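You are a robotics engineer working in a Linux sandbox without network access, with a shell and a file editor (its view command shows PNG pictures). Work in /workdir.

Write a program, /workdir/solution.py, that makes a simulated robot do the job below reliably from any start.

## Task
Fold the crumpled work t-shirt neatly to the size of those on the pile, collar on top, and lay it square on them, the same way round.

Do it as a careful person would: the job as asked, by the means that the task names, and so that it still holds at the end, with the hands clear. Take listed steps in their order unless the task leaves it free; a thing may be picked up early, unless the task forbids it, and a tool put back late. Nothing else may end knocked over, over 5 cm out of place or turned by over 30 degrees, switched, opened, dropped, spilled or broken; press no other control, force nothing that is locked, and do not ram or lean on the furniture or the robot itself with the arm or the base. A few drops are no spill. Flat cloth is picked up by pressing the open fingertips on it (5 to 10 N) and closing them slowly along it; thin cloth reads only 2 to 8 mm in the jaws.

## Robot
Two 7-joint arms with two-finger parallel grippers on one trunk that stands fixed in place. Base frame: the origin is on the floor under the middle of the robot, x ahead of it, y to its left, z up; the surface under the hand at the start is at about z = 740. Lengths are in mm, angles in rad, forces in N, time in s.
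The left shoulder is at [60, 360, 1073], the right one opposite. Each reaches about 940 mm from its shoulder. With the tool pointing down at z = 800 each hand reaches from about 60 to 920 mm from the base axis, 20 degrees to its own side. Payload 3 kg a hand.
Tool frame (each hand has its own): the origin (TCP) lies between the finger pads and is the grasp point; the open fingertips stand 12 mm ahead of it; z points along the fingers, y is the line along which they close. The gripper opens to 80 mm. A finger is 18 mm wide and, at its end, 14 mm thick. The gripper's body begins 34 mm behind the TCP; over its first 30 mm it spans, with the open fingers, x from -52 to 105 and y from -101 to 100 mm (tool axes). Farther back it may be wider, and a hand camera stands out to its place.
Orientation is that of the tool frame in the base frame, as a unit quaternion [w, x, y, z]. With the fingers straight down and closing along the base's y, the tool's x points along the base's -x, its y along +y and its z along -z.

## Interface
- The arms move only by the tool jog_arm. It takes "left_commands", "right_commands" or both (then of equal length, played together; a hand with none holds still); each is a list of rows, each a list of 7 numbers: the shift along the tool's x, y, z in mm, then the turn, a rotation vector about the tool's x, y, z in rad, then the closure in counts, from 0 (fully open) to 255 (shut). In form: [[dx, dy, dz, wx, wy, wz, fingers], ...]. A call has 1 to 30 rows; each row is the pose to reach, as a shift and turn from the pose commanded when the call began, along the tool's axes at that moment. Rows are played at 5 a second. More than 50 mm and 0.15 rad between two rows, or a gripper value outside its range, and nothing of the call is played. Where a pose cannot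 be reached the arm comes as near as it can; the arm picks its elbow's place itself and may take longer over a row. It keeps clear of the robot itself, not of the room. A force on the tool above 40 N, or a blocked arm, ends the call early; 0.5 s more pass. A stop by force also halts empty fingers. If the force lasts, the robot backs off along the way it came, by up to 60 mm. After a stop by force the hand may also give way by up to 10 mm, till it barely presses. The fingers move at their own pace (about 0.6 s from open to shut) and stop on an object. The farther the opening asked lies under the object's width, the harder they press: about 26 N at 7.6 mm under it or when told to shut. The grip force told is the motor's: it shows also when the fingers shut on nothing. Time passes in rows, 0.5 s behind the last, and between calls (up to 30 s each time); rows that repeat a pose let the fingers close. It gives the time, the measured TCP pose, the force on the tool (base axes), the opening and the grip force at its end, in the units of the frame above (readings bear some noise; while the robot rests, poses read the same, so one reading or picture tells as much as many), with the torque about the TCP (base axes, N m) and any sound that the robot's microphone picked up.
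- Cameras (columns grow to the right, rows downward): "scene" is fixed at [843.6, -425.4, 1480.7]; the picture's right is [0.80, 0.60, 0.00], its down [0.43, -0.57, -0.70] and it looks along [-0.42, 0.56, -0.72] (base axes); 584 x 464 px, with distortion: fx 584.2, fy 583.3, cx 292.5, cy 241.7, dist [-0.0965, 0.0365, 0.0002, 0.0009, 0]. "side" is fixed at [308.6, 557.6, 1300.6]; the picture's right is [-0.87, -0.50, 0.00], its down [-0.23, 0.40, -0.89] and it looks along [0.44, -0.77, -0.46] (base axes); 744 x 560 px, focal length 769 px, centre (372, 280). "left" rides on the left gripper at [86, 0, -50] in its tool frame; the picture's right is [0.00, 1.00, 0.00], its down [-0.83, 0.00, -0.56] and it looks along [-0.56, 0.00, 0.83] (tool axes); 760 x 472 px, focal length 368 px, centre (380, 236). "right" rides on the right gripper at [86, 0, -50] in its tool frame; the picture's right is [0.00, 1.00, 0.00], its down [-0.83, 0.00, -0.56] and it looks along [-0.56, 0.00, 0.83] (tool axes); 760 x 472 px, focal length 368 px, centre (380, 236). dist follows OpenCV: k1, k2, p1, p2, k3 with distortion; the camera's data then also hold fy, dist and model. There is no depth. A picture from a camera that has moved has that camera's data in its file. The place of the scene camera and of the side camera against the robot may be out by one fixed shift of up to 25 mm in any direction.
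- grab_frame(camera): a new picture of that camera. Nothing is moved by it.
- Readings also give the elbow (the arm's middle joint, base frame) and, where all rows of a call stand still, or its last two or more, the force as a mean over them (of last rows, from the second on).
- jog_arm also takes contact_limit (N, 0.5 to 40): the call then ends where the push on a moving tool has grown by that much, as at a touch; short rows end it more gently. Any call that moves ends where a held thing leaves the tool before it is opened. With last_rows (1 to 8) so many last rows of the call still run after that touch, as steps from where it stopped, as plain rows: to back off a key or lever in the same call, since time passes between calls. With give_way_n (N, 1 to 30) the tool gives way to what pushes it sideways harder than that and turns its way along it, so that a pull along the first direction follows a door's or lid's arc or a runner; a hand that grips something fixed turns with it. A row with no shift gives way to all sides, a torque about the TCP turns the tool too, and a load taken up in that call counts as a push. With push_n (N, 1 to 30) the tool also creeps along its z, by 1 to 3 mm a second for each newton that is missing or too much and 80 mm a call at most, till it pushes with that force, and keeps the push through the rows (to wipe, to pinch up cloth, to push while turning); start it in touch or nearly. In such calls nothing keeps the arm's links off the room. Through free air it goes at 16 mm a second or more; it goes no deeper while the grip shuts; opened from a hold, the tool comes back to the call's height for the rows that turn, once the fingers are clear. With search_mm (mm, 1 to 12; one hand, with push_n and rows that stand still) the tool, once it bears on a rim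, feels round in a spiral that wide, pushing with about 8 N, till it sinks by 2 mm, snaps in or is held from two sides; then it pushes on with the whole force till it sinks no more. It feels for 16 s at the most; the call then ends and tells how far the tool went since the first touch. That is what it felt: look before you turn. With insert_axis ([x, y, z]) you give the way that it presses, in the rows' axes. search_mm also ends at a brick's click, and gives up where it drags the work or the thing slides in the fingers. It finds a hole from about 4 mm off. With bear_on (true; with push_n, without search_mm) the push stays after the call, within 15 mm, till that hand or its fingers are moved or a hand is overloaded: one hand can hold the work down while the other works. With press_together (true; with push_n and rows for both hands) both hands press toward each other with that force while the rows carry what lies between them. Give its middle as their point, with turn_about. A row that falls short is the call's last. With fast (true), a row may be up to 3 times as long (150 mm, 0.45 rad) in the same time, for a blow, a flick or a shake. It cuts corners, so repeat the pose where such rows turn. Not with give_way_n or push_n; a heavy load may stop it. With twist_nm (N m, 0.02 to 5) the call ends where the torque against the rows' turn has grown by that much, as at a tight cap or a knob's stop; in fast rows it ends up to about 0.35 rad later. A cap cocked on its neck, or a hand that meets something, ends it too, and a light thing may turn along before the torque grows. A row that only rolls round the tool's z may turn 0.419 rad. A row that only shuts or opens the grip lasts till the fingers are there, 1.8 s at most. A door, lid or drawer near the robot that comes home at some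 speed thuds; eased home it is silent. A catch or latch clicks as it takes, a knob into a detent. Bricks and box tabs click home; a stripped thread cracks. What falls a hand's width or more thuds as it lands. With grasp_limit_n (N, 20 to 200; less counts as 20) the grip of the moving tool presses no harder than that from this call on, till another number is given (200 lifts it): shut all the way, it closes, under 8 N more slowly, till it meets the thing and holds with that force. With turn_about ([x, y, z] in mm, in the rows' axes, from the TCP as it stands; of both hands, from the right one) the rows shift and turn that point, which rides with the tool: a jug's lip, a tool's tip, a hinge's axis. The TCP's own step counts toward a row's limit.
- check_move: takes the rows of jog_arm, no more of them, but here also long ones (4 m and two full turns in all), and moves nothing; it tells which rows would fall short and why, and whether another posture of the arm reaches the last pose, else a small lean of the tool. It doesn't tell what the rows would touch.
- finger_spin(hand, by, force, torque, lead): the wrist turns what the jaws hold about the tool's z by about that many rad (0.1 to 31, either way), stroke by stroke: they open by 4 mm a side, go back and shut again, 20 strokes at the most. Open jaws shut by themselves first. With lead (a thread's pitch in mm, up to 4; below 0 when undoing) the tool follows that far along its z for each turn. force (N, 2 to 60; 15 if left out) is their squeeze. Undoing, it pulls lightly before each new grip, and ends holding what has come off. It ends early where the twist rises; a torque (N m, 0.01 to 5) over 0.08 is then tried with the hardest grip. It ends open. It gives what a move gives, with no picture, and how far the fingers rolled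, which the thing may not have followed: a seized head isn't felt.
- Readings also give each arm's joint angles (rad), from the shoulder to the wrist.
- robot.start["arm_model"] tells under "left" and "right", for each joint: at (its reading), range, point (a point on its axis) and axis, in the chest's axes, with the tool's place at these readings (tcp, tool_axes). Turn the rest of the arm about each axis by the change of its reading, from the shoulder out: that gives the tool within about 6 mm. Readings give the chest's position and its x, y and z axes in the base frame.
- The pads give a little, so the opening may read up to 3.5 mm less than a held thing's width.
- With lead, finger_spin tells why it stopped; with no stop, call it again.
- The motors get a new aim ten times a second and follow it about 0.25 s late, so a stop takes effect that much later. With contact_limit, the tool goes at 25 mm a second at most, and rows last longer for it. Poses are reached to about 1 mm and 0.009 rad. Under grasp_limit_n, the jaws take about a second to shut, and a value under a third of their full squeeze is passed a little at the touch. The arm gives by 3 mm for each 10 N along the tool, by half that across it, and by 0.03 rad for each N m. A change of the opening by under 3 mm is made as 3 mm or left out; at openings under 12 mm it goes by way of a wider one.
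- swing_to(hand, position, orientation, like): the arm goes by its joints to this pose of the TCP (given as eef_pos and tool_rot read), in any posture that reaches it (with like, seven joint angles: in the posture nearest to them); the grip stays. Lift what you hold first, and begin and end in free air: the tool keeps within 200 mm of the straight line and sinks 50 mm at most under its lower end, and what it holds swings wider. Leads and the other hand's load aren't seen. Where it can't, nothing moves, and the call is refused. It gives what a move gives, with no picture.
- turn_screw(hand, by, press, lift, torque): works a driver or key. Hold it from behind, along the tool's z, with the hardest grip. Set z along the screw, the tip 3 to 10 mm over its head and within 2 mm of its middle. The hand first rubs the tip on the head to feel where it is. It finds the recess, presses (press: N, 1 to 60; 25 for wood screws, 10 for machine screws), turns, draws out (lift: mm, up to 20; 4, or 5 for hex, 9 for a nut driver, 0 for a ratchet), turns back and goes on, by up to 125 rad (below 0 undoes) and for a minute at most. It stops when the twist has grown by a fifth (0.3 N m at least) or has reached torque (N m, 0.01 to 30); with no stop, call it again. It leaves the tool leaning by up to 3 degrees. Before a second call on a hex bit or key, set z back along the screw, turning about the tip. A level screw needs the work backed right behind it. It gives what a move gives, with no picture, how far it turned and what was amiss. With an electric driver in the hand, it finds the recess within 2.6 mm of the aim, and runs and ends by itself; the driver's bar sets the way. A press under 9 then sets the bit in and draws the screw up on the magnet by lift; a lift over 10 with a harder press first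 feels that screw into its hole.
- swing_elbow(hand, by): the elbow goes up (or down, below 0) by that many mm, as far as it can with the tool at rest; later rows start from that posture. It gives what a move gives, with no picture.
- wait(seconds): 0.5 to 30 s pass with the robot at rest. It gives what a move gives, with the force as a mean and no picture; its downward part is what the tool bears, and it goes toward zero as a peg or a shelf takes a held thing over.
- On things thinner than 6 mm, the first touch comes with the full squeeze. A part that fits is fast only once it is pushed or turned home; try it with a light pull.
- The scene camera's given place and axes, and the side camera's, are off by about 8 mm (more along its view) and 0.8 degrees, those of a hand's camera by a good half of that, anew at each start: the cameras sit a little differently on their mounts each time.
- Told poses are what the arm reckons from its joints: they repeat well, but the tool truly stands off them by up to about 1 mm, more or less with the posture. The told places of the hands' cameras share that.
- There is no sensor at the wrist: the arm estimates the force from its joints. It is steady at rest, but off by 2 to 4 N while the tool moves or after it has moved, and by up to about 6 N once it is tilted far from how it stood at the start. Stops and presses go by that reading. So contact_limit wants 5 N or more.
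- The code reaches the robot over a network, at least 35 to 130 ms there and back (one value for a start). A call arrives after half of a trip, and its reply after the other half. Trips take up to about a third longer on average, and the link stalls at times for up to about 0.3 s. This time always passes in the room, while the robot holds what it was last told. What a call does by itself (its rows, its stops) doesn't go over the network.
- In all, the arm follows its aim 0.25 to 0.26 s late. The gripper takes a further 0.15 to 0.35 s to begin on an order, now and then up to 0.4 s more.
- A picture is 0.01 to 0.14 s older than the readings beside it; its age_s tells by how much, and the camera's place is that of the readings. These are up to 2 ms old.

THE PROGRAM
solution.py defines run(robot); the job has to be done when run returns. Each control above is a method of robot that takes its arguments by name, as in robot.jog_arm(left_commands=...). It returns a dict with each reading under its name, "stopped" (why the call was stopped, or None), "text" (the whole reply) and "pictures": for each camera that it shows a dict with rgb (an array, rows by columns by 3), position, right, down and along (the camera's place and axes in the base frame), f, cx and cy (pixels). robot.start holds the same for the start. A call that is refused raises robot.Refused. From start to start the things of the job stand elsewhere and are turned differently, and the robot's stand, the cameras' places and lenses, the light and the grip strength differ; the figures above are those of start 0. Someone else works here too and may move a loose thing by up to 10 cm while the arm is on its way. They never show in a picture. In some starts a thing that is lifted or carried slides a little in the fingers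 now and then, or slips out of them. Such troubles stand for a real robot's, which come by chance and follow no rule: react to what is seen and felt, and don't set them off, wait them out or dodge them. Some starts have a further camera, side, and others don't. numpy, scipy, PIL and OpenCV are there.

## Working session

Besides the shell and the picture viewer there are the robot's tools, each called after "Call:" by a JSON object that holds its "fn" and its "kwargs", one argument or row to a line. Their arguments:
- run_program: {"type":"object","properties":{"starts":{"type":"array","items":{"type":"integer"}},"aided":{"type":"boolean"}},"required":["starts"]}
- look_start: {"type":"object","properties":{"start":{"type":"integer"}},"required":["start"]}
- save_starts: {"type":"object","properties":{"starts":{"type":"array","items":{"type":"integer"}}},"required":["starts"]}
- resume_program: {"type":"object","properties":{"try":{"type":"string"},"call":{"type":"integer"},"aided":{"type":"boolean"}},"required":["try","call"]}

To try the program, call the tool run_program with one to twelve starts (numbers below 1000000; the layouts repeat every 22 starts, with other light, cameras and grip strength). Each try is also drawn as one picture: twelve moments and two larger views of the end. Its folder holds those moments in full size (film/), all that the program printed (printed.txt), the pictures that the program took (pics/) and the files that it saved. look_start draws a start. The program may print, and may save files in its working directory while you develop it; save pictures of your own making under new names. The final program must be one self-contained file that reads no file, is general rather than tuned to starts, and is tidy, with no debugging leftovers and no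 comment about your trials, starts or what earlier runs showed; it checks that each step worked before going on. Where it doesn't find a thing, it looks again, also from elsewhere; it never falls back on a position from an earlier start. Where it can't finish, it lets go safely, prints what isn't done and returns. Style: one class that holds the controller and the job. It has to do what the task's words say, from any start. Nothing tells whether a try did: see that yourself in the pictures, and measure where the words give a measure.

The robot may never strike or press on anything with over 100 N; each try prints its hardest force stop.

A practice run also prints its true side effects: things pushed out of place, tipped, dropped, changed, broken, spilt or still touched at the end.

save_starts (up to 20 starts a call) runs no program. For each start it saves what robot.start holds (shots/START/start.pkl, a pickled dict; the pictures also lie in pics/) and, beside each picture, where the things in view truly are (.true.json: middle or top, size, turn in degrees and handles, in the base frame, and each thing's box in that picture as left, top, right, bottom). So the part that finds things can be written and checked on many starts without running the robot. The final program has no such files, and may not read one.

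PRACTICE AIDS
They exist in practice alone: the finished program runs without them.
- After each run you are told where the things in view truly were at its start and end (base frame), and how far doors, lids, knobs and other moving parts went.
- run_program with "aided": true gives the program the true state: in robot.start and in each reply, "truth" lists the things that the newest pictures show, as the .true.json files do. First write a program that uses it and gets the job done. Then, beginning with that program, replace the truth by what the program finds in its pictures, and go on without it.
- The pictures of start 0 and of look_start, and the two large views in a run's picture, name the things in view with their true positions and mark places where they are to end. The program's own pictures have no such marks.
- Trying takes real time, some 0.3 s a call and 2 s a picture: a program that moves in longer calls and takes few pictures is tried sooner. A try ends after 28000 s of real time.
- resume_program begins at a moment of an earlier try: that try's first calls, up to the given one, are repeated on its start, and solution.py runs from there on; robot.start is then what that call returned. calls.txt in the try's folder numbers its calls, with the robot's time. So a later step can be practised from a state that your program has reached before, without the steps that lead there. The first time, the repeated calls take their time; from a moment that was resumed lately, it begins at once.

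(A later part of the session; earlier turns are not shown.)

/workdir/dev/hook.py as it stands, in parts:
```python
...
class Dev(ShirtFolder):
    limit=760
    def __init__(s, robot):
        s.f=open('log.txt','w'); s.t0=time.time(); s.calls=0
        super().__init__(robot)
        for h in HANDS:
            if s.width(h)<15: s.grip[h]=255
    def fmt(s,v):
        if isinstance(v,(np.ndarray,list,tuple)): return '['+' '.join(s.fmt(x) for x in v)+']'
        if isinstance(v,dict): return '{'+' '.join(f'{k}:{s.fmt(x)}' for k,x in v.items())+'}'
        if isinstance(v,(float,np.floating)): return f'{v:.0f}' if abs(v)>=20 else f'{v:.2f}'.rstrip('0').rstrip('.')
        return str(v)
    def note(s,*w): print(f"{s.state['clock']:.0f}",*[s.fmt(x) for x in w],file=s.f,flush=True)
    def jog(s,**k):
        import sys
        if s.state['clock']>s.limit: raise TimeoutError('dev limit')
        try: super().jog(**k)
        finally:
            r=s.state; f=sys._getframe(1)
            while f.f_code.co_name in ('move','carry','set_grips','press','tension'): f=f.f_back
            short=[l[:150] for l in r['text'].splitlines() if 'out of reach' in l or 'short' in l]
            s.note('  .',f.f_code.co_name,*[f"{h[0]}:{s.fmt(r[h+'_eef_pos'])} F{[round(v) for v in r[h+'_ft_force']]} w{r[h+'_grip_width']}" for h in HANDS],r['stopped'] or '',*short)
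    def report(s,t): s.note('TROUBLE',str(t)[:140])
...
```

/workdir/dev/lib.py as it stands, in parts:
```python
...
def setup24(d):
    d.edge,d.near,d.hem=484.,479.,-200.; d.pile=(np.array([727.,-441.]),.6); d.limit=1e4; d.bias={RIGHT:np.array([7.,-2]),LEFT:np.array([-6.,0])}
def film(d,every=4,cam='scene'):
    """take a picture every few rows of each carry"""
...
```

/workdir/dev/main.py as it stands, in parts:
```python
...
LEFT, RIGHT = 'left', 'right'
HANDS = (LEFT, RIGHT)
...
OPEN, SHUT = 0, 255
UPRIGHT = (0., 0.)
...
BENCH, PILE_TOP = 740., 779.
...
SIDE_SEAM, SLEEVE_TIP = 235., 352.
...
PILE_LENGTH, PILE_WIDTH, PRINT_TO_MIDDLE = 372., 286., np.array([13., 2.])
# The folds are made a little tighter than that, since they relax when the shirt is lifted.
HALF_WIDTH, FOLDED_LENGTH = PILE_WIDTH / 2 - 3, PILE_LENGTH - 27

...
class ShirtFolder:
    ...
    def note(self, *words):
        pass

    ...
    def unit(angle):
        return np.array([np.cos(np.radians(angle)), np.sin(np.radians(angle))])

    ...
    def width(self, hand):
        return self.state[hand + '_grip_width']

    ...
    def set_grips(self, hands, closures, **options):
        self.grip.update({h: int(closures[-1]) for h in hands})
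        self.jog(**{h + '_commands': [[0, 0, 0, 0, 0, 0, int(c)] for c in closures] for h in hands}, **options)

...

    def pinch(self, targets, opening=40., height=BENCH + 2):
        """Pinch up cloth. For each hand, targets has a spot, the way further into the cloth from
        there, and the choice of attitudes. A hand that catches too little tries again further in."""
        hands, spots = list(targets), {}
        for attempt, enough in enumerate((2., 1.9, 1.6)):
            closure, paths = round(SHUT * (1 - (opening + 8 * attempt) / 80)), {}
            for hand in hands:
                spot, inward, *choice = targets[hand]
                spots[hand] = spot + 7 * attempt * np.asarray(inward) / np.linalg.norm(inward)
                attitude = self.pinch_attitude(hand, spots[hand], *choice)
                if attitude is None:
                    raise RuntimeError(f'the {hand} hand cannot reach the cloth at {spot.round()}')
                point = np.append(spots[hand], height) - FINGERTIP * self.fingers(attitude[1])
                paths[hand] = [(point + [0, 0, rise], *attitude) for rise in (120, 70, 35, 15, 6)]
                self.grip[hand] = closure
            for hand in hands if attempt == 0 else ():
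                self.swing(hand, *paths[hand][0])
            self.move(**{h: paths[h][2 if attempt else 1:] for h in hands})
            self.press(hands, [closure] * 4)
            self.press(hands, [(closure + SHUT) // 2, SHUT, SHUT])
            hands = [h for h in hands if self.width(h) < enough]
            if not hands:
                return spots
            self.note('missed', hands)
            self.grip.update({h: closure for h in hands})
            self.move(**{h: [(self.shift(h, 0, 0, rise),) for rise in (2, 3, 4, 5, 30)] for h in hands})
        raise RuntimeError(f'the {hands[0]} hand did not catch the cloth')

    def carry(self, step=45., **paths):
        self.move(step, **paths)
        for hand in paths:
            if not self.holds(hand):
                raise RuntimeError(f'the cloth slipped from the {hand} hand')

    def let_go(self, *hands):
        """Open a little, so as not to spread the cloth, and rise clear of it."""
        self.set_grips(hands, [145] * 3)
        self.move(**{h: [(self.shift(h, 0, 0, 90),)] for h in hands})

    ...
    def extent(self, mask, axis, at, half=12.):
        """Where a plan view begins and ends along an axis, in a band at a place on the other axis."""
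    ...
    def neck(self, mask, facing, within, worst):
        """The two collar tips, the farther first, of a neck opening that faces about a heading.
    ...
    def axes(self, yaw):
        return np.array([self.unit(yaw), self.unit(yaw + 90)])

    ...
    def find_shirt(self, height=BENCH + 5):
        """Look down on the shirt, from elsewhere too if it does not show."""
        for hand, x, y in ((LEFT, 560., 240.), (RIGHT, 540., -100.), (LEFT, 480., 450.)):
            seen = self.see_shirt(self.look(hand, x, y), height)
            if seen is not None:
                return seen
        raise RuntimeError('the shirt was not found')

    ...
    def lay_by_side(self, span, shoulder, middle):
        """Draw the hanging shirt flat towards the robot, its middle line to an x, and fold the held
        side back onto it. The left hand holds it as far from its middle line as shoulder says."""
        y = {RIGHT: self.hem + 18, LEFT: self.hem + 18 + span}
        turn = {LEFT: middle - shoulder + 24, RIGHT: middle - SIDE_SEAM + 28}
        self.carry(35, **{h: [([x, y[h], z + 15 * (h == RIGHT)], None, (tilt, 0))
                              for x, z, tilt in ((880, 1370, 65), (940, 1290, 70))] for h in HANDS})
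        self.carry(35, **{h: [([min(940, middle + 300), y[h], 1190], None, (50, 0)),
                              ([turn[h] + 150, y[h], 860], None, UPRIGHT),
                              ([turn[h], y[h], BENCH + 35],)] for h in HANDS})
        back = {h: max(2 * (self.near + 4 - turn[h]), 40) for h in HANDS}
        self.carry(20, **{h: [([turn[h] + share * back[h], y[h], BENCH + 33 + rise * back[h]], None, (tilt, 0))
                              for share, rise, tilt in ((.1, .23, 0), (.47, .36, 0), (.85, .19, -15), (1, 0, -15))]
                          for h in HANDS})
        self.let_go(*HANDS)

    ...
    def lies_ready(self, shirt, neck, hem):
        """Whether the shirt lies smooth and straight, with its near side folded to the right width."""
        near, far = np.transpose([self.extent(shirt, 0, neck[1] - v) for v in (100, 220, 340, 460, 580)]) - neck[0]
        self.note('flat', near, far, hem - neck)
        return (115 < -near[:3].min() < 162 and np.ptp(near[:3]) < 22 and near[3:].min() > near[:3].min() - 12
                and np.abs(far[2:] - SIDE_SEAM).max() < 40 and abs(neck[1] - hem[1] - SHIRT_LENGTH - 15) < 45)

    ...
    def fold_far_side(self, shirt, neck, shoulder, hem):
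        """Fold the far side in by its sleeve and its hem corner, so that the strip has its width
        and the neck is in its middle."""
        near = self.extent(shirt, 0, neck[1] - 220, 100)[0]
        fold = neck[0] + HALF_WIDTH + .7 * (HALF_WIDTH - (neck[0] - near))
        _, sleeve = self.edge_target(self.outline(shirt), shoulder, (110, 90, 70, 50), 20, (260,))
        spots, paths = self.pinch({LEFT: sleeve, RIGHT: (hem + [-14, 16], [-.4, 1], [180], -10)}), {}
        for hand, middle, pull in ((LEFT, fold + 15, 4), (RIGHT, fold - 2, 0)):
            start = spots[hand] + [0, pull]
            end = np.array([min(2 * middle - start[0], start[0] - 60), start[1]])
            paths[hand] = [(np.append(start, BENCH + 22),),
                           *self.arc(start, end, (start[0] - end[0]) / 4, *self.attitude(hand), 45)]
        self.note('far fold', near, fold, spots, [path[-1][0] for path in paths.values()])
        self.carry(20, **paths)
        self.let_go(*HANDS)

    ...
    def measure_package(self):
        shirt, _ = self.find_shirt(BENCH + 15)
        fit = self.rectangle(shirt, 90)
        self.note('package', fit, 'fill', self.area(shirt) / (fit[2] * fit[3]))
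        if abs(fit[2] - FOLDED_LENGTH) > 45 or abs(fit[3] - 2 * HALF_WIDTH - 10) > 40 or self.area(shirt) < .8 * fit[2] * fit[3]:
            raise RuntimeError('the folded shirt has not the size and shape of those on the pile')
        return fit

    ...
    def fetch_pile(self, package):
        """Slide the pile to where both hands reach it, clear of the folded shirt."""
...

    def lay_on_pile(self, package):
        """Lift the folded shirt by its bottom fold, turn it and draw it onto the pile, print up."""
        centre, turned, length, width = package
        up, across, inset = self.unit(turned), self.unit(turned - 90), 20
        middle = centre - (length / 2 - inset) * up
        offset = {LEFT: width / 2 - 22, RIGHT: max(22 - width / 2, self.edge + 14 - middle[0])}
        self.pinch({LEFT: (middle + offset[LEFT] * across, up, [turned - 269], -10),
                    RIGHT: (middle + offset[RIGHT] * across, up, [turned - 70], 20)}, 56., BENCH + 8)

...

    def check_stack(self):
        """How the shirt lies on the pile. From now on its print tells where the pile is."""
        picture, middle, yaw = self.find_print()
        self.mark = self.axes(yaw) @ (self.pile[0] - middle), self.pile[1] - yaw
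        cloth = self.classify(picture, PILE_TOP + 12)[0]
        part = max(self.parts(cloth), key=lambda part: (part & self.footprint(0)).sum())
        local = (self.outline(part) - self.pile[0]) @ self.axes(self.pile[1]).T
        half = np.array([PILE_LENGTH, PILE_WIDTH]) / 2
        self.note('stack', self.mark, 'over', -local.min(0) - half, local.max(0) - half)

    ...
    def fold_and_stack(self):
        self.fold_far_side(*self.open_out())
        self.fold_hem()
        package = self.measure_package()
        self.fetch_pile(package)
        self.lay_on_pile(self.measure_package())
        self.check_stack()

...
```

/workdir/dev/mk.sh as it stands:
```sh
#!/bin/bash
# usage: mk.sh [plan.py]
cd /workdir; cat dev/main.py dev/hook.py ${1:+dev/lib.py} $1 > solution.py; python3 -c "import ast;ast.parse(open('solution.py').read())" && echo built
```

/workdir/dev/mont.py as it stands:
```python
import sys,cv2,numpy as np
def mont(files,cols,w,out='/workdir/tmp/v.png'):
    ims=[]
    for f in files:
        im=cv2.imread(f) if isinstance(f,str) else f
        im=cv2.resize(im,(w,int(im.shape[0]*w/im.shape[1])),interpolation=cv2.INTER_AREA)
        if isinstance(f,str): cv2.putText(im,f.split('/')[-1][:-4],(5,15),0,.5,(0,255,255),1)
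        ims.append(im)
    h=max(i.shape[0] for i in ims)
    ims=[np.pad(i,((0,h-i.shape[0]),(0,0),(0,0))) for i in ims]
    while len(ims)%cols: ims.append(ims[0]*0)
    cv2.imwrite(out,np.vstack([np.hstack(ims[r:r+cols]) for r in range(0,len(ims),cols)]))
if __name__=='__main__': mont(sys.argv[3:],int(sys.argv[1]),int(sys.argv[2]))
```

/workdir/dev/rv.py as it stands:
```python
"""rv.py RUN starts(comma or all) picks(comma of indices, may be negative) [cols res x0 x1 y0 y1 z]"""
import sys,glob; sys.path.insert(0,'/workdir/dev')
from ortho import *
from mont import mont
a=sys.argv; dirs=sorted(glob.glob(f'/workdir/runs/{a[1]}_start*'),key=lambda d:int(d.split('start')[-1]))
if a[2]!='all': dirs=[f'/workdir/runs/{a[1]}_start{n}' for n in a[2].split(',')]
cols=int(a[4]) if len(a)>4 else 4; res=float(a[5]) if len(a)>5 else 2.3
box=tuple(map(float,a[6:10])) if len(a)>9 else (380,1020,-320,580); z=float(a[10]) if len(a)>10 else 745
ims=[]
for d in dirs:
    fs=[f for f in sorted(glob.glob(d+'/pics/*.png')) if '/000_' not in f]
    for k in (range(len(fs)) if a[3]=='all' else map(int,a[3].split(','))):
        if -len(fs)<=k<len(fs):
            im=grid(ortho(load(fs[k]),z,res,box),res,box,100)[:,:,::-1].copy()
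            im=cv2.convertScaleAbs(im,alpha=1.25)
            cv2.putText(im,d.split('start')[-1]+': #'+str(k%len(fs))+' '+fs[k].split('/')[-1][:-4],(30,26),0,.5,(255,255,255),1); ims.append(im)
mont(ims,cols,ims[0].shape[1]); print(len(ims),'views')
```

View /workdir/tmp/a.png

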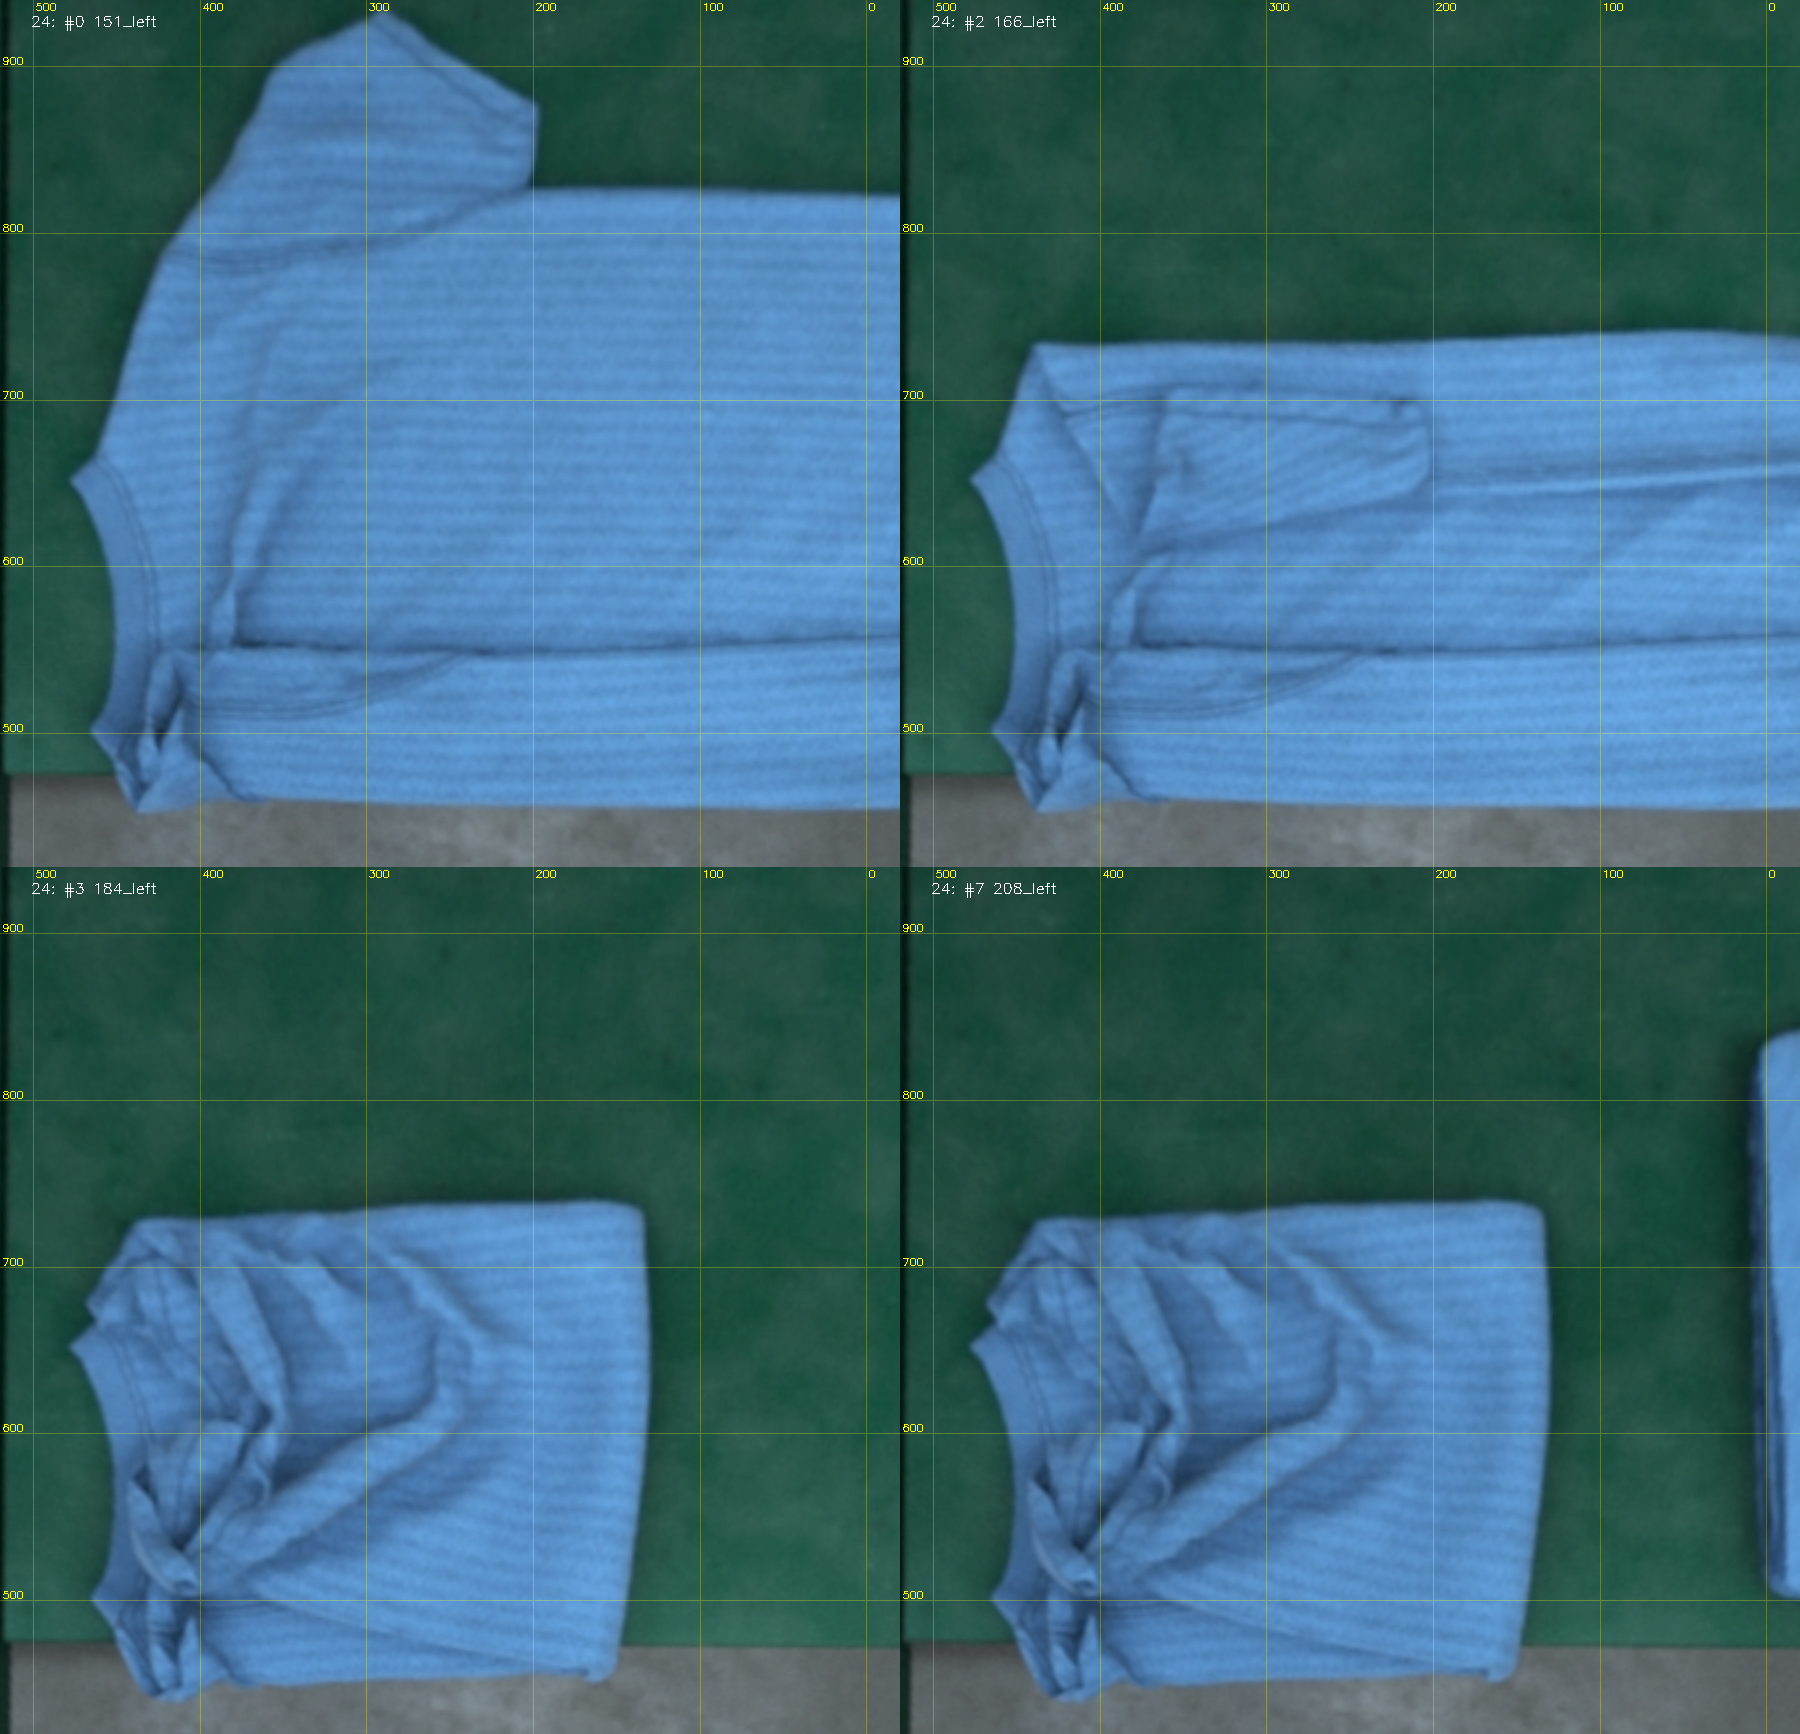

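```bash
cd /workdir && for s in 24 27; do echo == $s; grep -v '^[0-9]*   [.P] ' runs/066_start$s/log.txt | tail -32 | cut -c1-200; grep 'lay_on_pile' runs/066_start$s/log.txt | cut -c1-170 | head -3; ls runs/066_start$s/pics/*.png | grep -v /000_ | wc -l; done
```

```text
== 24
239 neck [0.49 [[658 480] [508 468]]]
239 marks [583 474] 4.56 [786 431] [943 296] [822 -212] area 259532
239 white 0
239 flat [-119 -121 -123 -123 -119] [293 337 255 251 247] [360 -178] [239 -686]
256 far fold 462 725 {left:[780 416] right:[808 -196]} [[694 430 769] [638 -210 769]]
266   T 15 [[643 -208 746] [582 -179 746] [555 358 749] [821 320 750]] neck [586 452 742] open 0.49 top 788 box [[672 -202 745] [663 478 746] [466 440 750] [481 -196 747]]
278 sleeve [838 300] [819 299] [544 286]
286   T 16 [[645 -208 747] [582 -179 746] [554 359 749] [545 302 764]] neck [586 452 742] open 0.43 top 795 box [[672 -202 746] [663 478 747] [466 440 750] [481 -196 747]]
286 strip -216 478 [[460 686] [464 700] [462 698] [464 698] [462 694] [466 688]]
303 swing refused right [497 -174 875] 215 [16.38 11.47]
318 hem fold {left:[660 -184] right:[500 -172]} 116 [[660 416 790] [500 404 790]]
336   T 17 [[646 396 776] [582 404 766] [554 361 745] [545 307 761]] neck [586 452 742] open 0.22 top 812 box [[697 142 748] [664 478 743] [456 434 751] [468 144 765]]
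336 package [[578 303] 92 341 246] fill 0.92
342   T 18 [[646 396 776] [582 404 766] [554 361 745] [545 307 761]] neck [586 452 742] open 0.22 top 812 box [[697 142 748] [664 478 743] [456 434 751] [468 144 765]]
342 pile [[727 -441] 0.71]
342 shove 90 311 [728 -618 758] [736 -283 758]
357   T 19 [[646 396 776] [582 404 766] [554 361 745] [545 307 761]] neck [586 452 742] open 0.22 top 812 box [[697 142 748] [664 478 743] [456 434 751] [468 144 765]]
357 pile [[734 -130] 1.35]
366 slide [685 -130] [30 0.7 0]
378   T 20 [[646 396 776] [582 404 766] [554 361 745] [545 307 761]] neck [586 452 742] open 0.22 top 812 box [[697 142 748] [664 478 743] [456 434 751] [468 144 765]]
378 pile [[688 -128] 1.5]
384   T 21 [[646 396 776] [582 404 766] [554 361 745] [545 307 761]] neck [586 452 742] open 0.22 top 812 box [[697 142 748] [664 478 743] [456 434 751] [468 144 765]]
384 package [[578 303] 92 341 246] fill 0.92
429   T 22 [[797 -3 783] [781 -143 793] [768 -149 812] [706 -142 799]] neck [846 -98 781] open 0.27 top 829 box [[866 -26 799] [517 0 794] [512 -231 800] [807 -252 788]]
429 stack [[3 -14.36] -0.65] over [3.96 -6.31] [-3.7 22]
438 slide [728 -381] [120 3.14 0]
455   T 23 [[835 -254 783] [821 -393 792] [807 -400 811] [746 -393 799]] neck [886 -348 781] open 0.26 top 829 box [[848 -502 788] [905 -276 798] [554 -254 795] [552 -484 800]]
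455 pile [[727 -380] 1.96]
455 shove -90 61 [723 -200 759] [721 -286 759]
464   T 24 [[836 -318 783] [814 -456 792] [801 -462 811] [739 -452 799]] neck [882 -416 781] open 0.26 top 829 box [[905 -345 798] [557 -302 795] [540 -532 800] [835 -567 788]]
464 pile [[722 -438] -1.76]
464 returned [[722 -438] -1.76] [[727 -441] 0.71]
403   . lay_on_pile l:[672 319 1185] F[-3, 0, 0] w4.9 r:[505 238 1185] F[2, -1, -3] w4.8 
409   . lay_on_pile l:[876 -6.5 1188] F[-2, -3, -3] w4.6 r:[881 -190 1193] F[-1, -1, -2] w4.6 
411   . lay_on_pile l:[876 -6.6 1188] F[-2, -3, -3] w4.6 r:[881 -190 1193] F[-1, -1, -2] w4.6 
24
== 27
387 white 0
427   T 24 [[514 -188 751] [821 -199 742] [905 338 755] [529 322 746]] neck [568 453 742] open 0.78 top 786 box 
427 neck [0.68 [[646 474] [498 468]]]
427 marks [571 471] 2.47 [774 428] [943 314] [836 -203] area 277460
427 white 6236
465   T 25 [[788 -174 742] [514 -186 747] [522 353 748] [907 356 746]] neck [560 486 742] open 0.76 top 773 box 
465 neck [1.07 [[634 507] [484 504]]]
465 marks [559 505] 1.09 [760 452] [925 330] [806 -187] area 270132
465 white 0
465 flat [-129 -131 -135 -137 -133] [273 337 247 247 247] [366 -175] [247 -692]
480 far fold 428 696 {left:[754 437] right:[792 -171]} [[662 451 769] [596 -185 769]]
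491   T 26 [[621 -186 750] [520 -185 747] [524 351 748] [779 328 755]] neck [564 485 742] open 0.55 top 773 box 
499 sleeve [796 306] [777 306] [503 320]
508   T 27 [[621 -186 750] [520 -185 747] [524 351 745] [499 331 779]] neck [564 485 742] open 0.48 top 786 box [[703 -178 742] [635 501 760] [432 472 755] [430 -180 745]]
508 strip -196 502 [[432 650] [432 660] [430 670] [426 678] [428 684] [430 694]]
519 missed [left]
541 hem fold {left:[675 -156] right:[452 -164]} 140 [[675 437 790] [452 437 798]]
559   T 28 [[656 409 774] [536 505 749] [524 351 745] [501 342 761]] neck [564 485 742] open 0.25 top 799 box [[704 449 774] [432 471 756] [427 178 747] [680 161 759]]
559 package [[563 334] 85 344 283] fill 0.87
564   T 29 [[656 409 774] [536 505 749] [524 351 745] [501 342 761]] neck [564 485 742] open 0.25 top 799 box [[704 449 774] [432 471 756] [427 178 747] [680 161 759]]
564 pile [[673 -542] 1.9]
564 shove 90 412 [678 -719 758] [679 -282 758]
581   T 30 [[656 409 774] [536 505 749] [524 351 745] [501 342 761]] neck [564 485 742] open 0.25 top 799 box [[704 449 774] [432 471 756] [427 178 747] [680 161 759]]
581 pile [[675 -129] 2.27]
587   T 31 [[656 409 774] [536 505 749] [524 351 745] [501 342 761]] neck [564 485 742] open 0.25 top 799 box [[704 449 774] [432 471 756] [427 178 747] [680 161 759]]
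587 package [[563 334] 85 344 282] fill 0.87
635   T 32 [[776 57 750] [792 -200 795] [704 -157 793] [742 -97 794]] neck [820 -121 781] open 0.29 top 824 box [[776 57 750] [497 12 801] [501 -233 806] [789 -259 798]]
635 stack [[19.85 2.75] 3.81] over [3.32 -5.94] [-12.74 45]
635 shove -90 413 [669 50 759] [668 -387 759]
652   T 33 [[768 -376 754] [783 -618 794] [697 -571 793] [738 -513 794]] neck [815 -541 781] open 0.28 top 824 box [[808 -415 792] [497 -392 801] [490 -639 805] [778 -676 797]]
652 pile [[670 -542] -0.06]
652 returned [[670 -542] -0.06] [[673 -542] 1.9]
610   . lay_on_pile l:[672 345 1184] F[-4, 0, -1] w4.3 r:[469 267 1185] F[0, 0, -2] w6.4 
616   . lay_on_pile l:[861 13.8 1190] F[-1, -1, 0] w4.1 r:[869 -205 1191] F[1, 0, -1] w6.2 
617   . lay_on_pile l:[861 13.7 1189] F[0, -2, -1] w4.1 r:[869 -205 1190] F[0, 0, -1] w6.2 
33
```

```bash
cd /workdir && python3 dev/rv.py 066 24 15,16,21 3 1.0 400 940 -300 520 760 && cp tmp/v.png tmp/a.png && python3 dev/rv.py 066 27 26,27,31 3 1.0 400 940 -300 520 760 && cp tmp/v.png tmp/b.png && python3 -c "
import cv2,numpy as np
a=cv2.imread('/workdir/tmp/a.png');b=cv2.imread('/workdir/tmp/b.png');v=np.vstack([a,b]);cv2.imwrite('/workdir/tmp/v.png',cv2.resize(v,None,fx=.8,fy=.8))"
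```

```text
3 views
3 views
```

View /workdir/tmp/v.png

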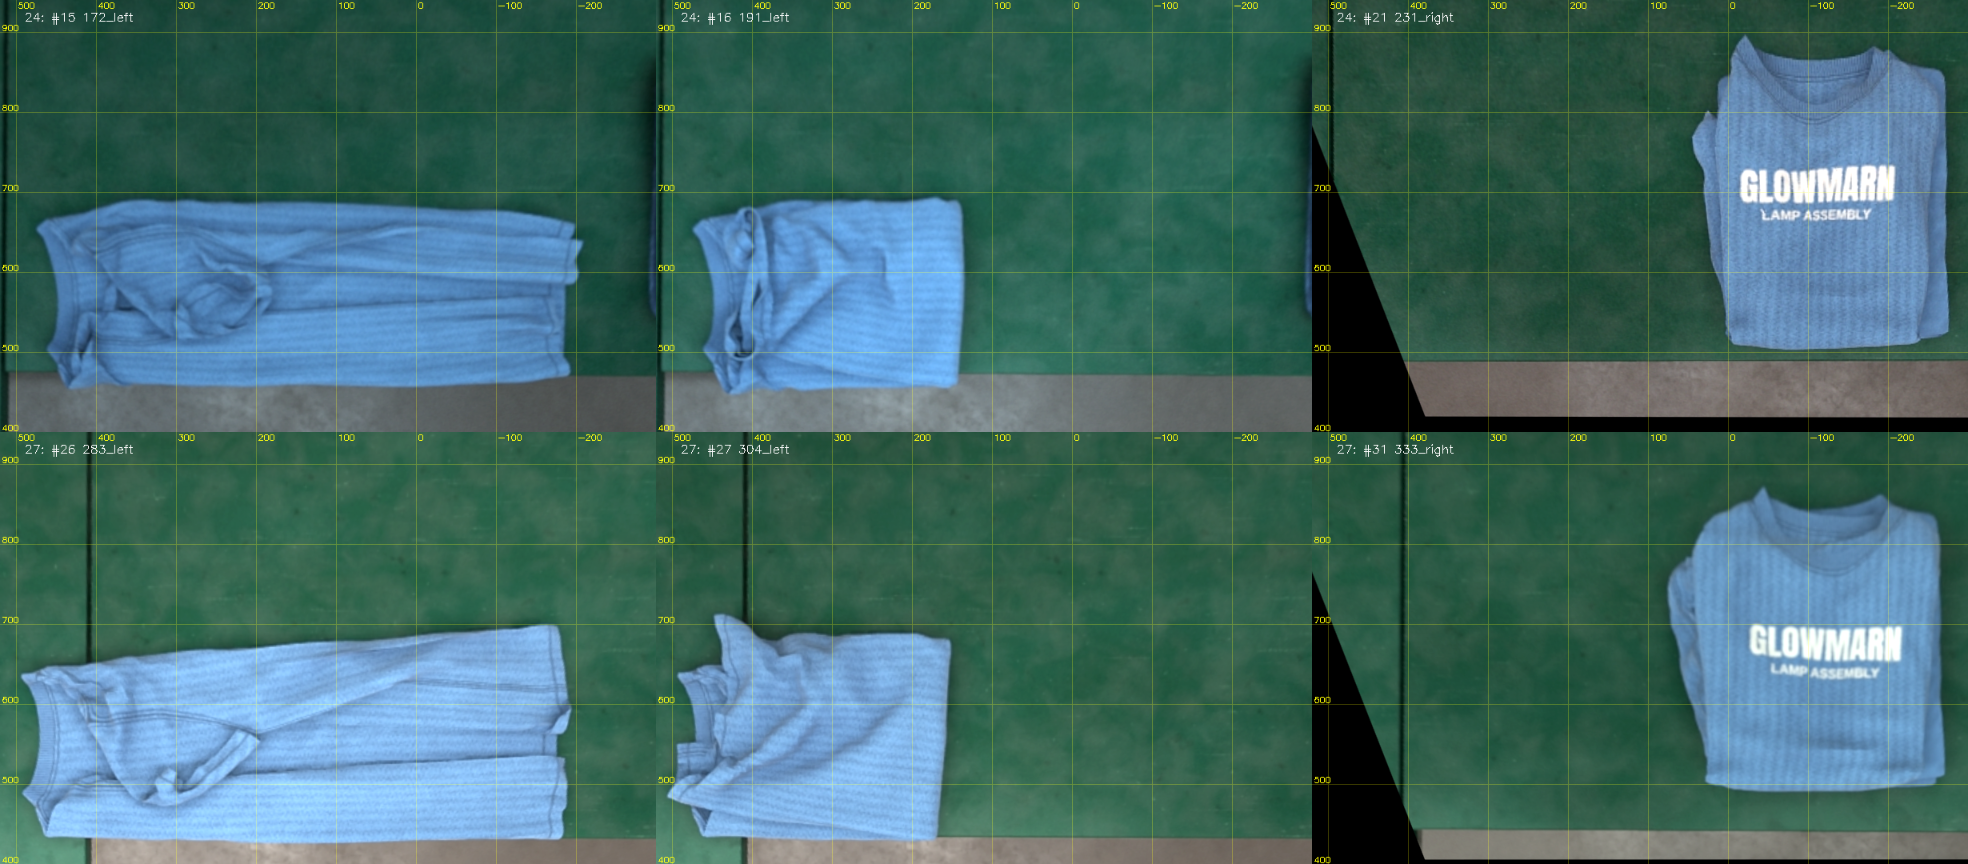

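```bash
cd /workdir && cp dev/main.py dev/main_v6.py && python3 - <<'E'
import re
s=open('dev/main.py').read()
s=s.replace('''    def pinch(self, targets, opening=40., height=BENCH + 2):''','''    def pinch(self, targets, opening=40., height=BENCH + 2, catches=(2., 1.9, 1.6)):''')
s=s.replace("for attempt, enough in enumerate((2., 1.9, 1.6)):","for attempt, enough in enumerate(catches):")
a=s.index('    def lay_on_pile'); b=s.index('    def check_stack')
s=s[:a]+'''    def lay_on_pile(self, shirt, neck, heading):
        """Lift the folded shirt by its bottom fold, turn it and draw it onto the pile, print up."""
        near, far = self.extent(shirt, 0, neck[1] - FOLDED_LENGTH + 60)
        x = {LEFT: far - 26, RIGHT: max(near + 26, self.edge + 14)}
        spots = {h: np.array([x[h], self.extent(shirt, 1, x[h])[0] + 18]) for h in HANDS}
        spots = self.pinch({LEFT: (spots[LEFT], [0, 1], [heading - 269], -10),
                            RIGHT: (spots[RIGHT], [0, 1], [heading - 70], 20)}, 56., BENCH + 8, (3.6, 3.4, 2.5))
        held = {h: self.axes(heading) @ (spots[h] - neck) for h in HANDS}
        length = -np.mean([held[h][0] for h in HANDS])
        self.note('held', held, length, [self.width(h) for h in HANDS])

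        def both(*poses):
            """Waypoints from poses of the held end: its middle, its heading, its slope and the leans."""
            paths = {h: [] for h in HANDS}
            for (spot, z, angle, slope, *leans), hand in itertools.product(poses, HANDS):
                ahead, aside = held[hand] + [length, 0]
                point = spot + [ahead * self.unit(slope)[0], aside] @ self.axes(angle)
                yaw = angle - 269 if hand == LEFT else .78 * angle - 50
                paths[hand].append((np.append(point, z - ahead * self.unit(slope)[1]), yaw, leans[hand == RIGHT]))
            return paths

        goal, yaw = self.pile
        up, forward, high = self.unit(heading), self.unit(yaw), PILE_TOP + FOLDED_LENGTH + 65
        start = neck - length * up
        self.carry(30, **both((start + 8 * up, BENCH + 60, heading, 20, (-8, 0), (19, 8)),
                              (start + 40 * up, BENCH + 160, heading, 60, (-5, 0), (17, 17)),
                              (start + 100 * up, BENCH + 310, heading + 10, 90, UPRIGHT, (14, 23)),
                              (start + 120 * up, high, heading + 25, 90, UPRIGHT, (12, 20))))
        far, near = goal + (PILE_LENGTH / 2 + 5) * forward, goal - (PILE_LENGTH / 2 - 23) * forward
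        self.carry(35, **both((np.array([600, 150]), high, 150, 90, UPRIGHT, (5, 9)),
                              (np.array([650, goal[1]]), high, 180 + yaw, 90, (10, -5), (10, 0)),
                              (far, high, 180 + yaw, 90, (35, -10), (35, 0))))
        self.set_grips(HANDS, [SHUT] * 5)
        self.carry(25, **both((far, PILE_TOP + FOLDED_LENGTH + 5, 180 + yaw, 90, (35, -10), (35, 0)),
                              (near + 40 * forward, PILE_TOP + 60, 180 + yaw, 160, UPRIGHT, UPRIGHT),
                              (near, PILE_TOP + 35, 180 + yaw, 170, UPRIGHT, UPRIGHT)))
        self.loaded = True
        self.let_go(*HANDS)

'''+s[b:]
open('dev/main.py','w').write(s)
E
cat > dev/p9.py <<'E'
def plan(d):
    setup24(d); d.home=d.pile; d.pile=(np.array([691.,-129.]),1.58)
    shirt,_=d.find_shirt(BENCH+15)
    film(d,12)
    d.lay_on_pile(shirt,np.array([599.,476.]),90.5)
    d.check_stack()
E
dev/mk.sh dev/p9.py
```

```text
built
```

Call:
{"fn": "resume_program", "kwargs": {
  "try": "069_start24",
  "call": 169,
  "aided": true
}}

```text
start 24: the program ran to its end; ended at 415 s after 25 calls; force stops 0; side effects: work pile was pushed out of place; picture: runs/070_start24/film.png
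truly, at the start (base frame, mm): blue work t-shirt middle [705.0, 102.0, 752.0], its own corners (two of the hem, then the upper outer ends) [[606.0, -140.0, 741.0], [776.0, -46.0, 742.0], [801.0, 241.0, 744.0], [642.0, -99.0, 741.0]], the middle of its top edge [834.0, 214.0, 742.0], 33% lying open; folded work t-shirt middle [728.0, -442.0, 769.0], turned -90.0 degrees; folded work t-shirt middle [734.0, -451.0, 749.0], turned -92.0 degrees
truly, at the end (base frame, mm): blue work t-shirt middle [661.0, -127.0, 791.0], its own corners (two of the hem, then the upper outer ends) [[786.0, 31.0, 762.0], [811.0, -173.0, 791.0], [766.0, -200.0, 810.0], [743.0, -13.0, 791.0]], the middle of its top edge [844.0, -126.0, 781.0], 31% lying open
ok 415 217
```

```bash
cd /workdir; grep -v '^[0-9]*   [P] ' runs/070_start24/log.txt | cut -c1-230; python3 dev/rv.py 070 24 -1 1 0.6 440 940 -380 140 790 && cp tmp/v.png tmp/a.png
```

```text
370   T 1 [[693 461 745] [599 427 747] [553 361 746] [681 357 749]] neck [584 452 742] open 0.26 top 813 box [[740 138 746] [720 447 743] [453 432 751] [465 151 753]]
380   . pinch l:[721 150 767] F[-2, -1, 3] w55.7 r:[494 162 765] F[0, -1, 0] w55.7 
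381   . pinch l:[721 150 763] F[-1, 0, 5] w55.9 r:[495 164 762] F[-2, -2, 6] w55.7 
388   . pinch l:[721 149 762] F[-1, -1, 7] w6.3 r:[496 166 762] F[1, 1, 8] w7.0 
388 held {left:[-327 -118] right:[-311 104]} 319 [6.3 7]
392   . lay_on_pile l:[718 279 1056] F[-1, 0, 0] w4.8 r:[500 238 1038] F[-1, 1, -1] w6.8 
392   T 2 [[711 337 745] [594 291 750] [563 254 811] [697 289 808]] neck [592 319 742] open 0.08 top 1061 box [[739 275 970] [733 371 769] [455 298 766] [470 219 1019]]
393   . lay_on_pile l:[707 329 1197] F[-1, -2, 0] w4.8 r:[506 232 1181] F[4, -2, -1] w6.7 
393   T 3 [[725 366 882] [569 289 884] [564 241 944] [692 339 947]] neck [603 282 844] open 0.08 top 1202 box [[735 332 927] [713 412 906] [478 318 890] [483 206 1162]]
396   . lay_on_pile l:[650 76 1198] F[-2, -2, 0] w4.6 r:[619 -135 1183] F[1, -2, 0] w6.7 
396   T 4 [[660 111 880] [612 -80 872] [654 -120 935] [652 61 945]] neck [651 -51 848] open 0.08 top 1202 box [[687 95 887] [616 136 903] [551 -134 879] [619 -196 896]]
400   . lay_on_pile l:[879 -5.2 1197] F[-2, -3, -4] w4.4 r:[886 -226 1180] F[-1, 0, -2] w6.7 
400   T 5 [[913 13 882] [899 -180 869] [937 -198 938] [907 -34 954]] neck [938 -128 859] open 0.09 top 1206 box [[944 -280 902] [958 17 891] [865 35 914] [855 -242 899]]
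401   . lay_on_pile l:[879 -5.3 1197] F[-1, -3, -4] w4.4 r:[885 -226 1180] F[-2, 0, -2] w6.5 
404   . lay_on_pile l:[719 -10.1 989] F[-1, -3, 0] w4.2 r:[732 -232 979] F[0, -1, 1] w6.5 
404   T 6 [[845 11 757] [852 -181 781] [861 -209 803] [811 -25 791]] neck [883 -144 742] open 0.17 top 994 box [[917 -240 755] [877 8 750] [710 25 884] [720 -258 865]]
407   . lay_on_pile l:[515 -15.8 818] F[0, -3, 2] w4.2 r:[538 -238 815] F[3, 2, 4] w6.7 
407   T 7 [[785 31 762] [810 -173 793] [765 -201 811] [742 -13 791]] neck [844 -126 781] open 0.3 top 826 box [[822 -265 790] [812 24 794] [510 7 797] [537 -273 808]]
409   . let_go l:[516 -15.2 817] F[-1, -1, 1] w34.2 r:[538 -238 814] F[1, -2, -1] w34.8 
410   . let_go l:[516 -14.4 907] F[0, -1, 0] w34.2 r:[538 -238 903] F[2, -2, -2] w34.8 
415   T 8 [[786 31 762] [811 -173 791] [766 -200 810] [743 -13 791]] neck [844 -126 781] open 0.31 top 818 box [[823 -265 789] [813 23 794] [494 -2 807] [517 -273 789]]
415 stack [[21 17.2] -4.26] over [13.54 12.75] [-18.07 24]
1 views
```

View /workdir/tmp/a.png

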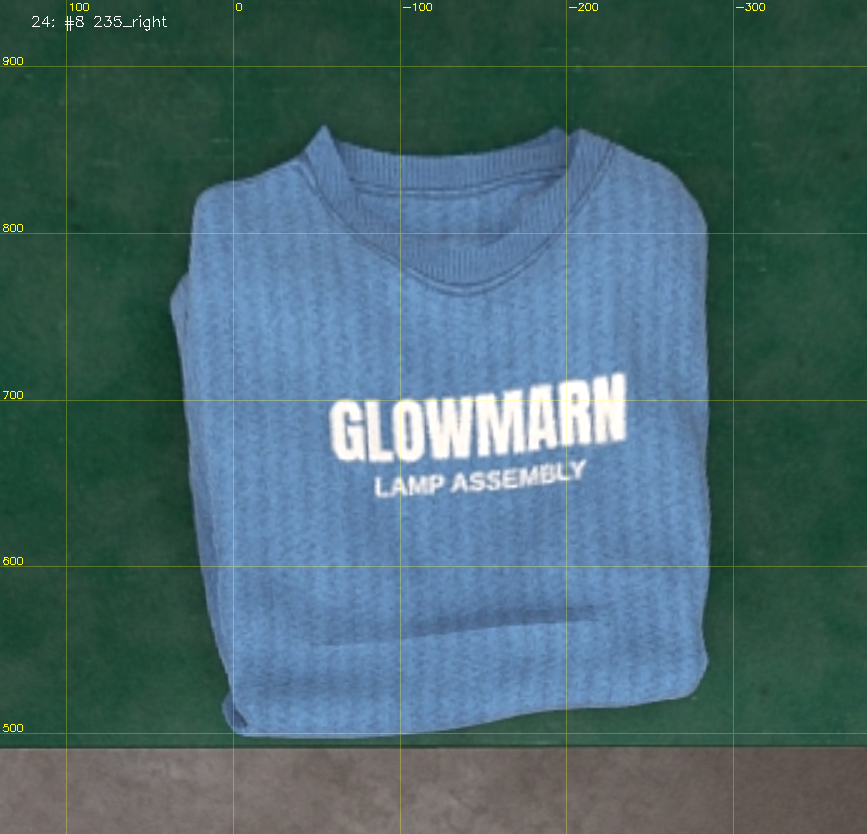

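```bash
cd /workdir && for r in 06[0-6]; do :; done; for f in runs/06[0-6]_start*/log.txt; do if grep -q ' flat ' $f; then echo == $f $(grep -m1 ' edge ' $f | cut -c1-60); grep -E '^[0-9]+ (marks|flat|white)' $f | cut -c1-170; fi; done | tail -90
```

```text
== runs/066_start22/log.txt 5 edge 538 near 500 hem -179
== runs/066_start24/log.txt 5 edge 490 near 480 hem -200
199 marks [603 493] -4.06 [804 437] [966 380] [810 -157] area 243988
199 white 2264
239 marks [583 474] 4.56 [786 431] [943 296] [822 -212] area 259532
239 white 0
239 flat [-119 -121 -123 -123 -119] [293 337 255 251 247] [360 -178] [239 -686]
== runs/066_start27/log.txt 5 edge 440 near 440 hem -200
387 marks [563 510] 3.06 [768 470] [938 356] [832 -124] area 259376
387 white 0
427 marks [571 471] 2.47 [774 428] [943 314] [836 -203] area 277460
427 white 6236
465 marks [559 505] 1.09 [760 452] [925 330] [806 -187] area 270132
465 white 0
465 flat [-129 -131 -135 -137 -133] [273 337 247 247 247] [366 -175] [247 -692]
== runs/066_start28/log.txt 5 edge 576 near 538 hem -128
== runs/066_start29/log.txt 5 edge 386 near 440 hem -200
266 marks [555 495] -0.84 [760 451] [900 404] [528 -171] area 157908
276 marks [555 494] -0.82 [760 450] [900 400] [528 -172] area 157832
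== runs/066_start30/log.txt 5 edge 486 near 480 hem -200
== runs/066_start32/log.txt 5 edge 486 near 480 hem -200
379 marks [554 658] -15.8 [668 508] [836 288] [522 -126] area 116464
380 marks [556 658] -15.82 [670 506] [836 290] [522 -125] area 116528
380 white 0
== runs/066_start37/log.txt 5 edge 488 near 480 hem -177
== runs/066_start40/log.txt 5 edge 388 near 440 hem -200
== runs/066_start41/log.txt 5 edge 386 near 440 hem -188
718 marks [546 510] 7.75 [750 479] [921 384] [824 -159] area 265592
718 white 0
759 marks [579 519] -2.98 [778 457] [926 314] [812 -157] area 269972
759 white 7352
```

```bash
cd /workdir && python3 - <<'E'
s=open('dev/main.py').read()
def rep(a,b):
    global s
    assert s.count(a)==1,(a,s.count(a))
    s=s.replace(a,b)
rep("PILE_WIDTH / 2 - 3, PILE_LENGTH - 27","PILE_WIDTH / 2 - 11, PILE_LENGTH - 20")
rep("turn = {LEFT: middle - shoulder + 24, RIGHT: middle - SIDE_SEAM + 28}","turn = {LEFT: middle - shoulder + 38, RIGHT: middle - SIDE_SEAM + 42}")
rep("back = {h: max(2 * (self.near + 4 - turn[h]), 40) for h in HANDS}","back = {h: max(2 * (self.near + 4 + 6 * (h == RIGHT) - turn[h]), 40) for h in HANDS}")
rep("115 < -near[:3].min() < 162","108 < -near[:3].min() < 155")
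rep("((LEFT, fold + 15, 4), (RIGHT, fold - 2, 0))","((LEFT, fold + 11, 4), (RIGHT, fold - 14, 0))")
rep("""            raise RuntimeError('the folded shirt has not the size and shape of those on the pile')
        return fit""","""            raise RuntimeError('the folded shirt has not the size and shape of those on the pile')
        return shirt, fit""")
rep("def lay_on_pile(self, shirt, neck, heading):","def lay_on_pile(self, shirt, package):")
rep("        near, far = self.extent(shirt, 0, neck[1] - FOLDED_LENGTH + 60)\n","        centre, heading = package[:2]\n        near, far = self.extent(shirt, 0, centre[1] - FOLDED_LENGTH / 2 + 60)\n")
rep("(spots[h] - neck) for h in HANDS}","(spots[h] - centre) for h in HANDS}")
rep("start = neck - length * up","start = centre - length * up")
rep("goal - (PILE_LENGTH / 2 - 23) * forward","goal - (PILE_LENGTH / 2 - 26) * forward")
rep("""        package = self.measure_package()
        self.fetch_pile(package)
        self.lay_on_pile(self.measure_package())""","""        self.fetch_pile(self.measure_package()[1])
        self.lay_on_pile(*self.measure_package())""")
open('dev/main.py','w').write(s)
E
sed -i 's/limit=760/limit=640/' dev/hook.py; dev/mk.sh; python3 -m pyflakes dev/main.py 2>/dev/null
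```

```text
built
```

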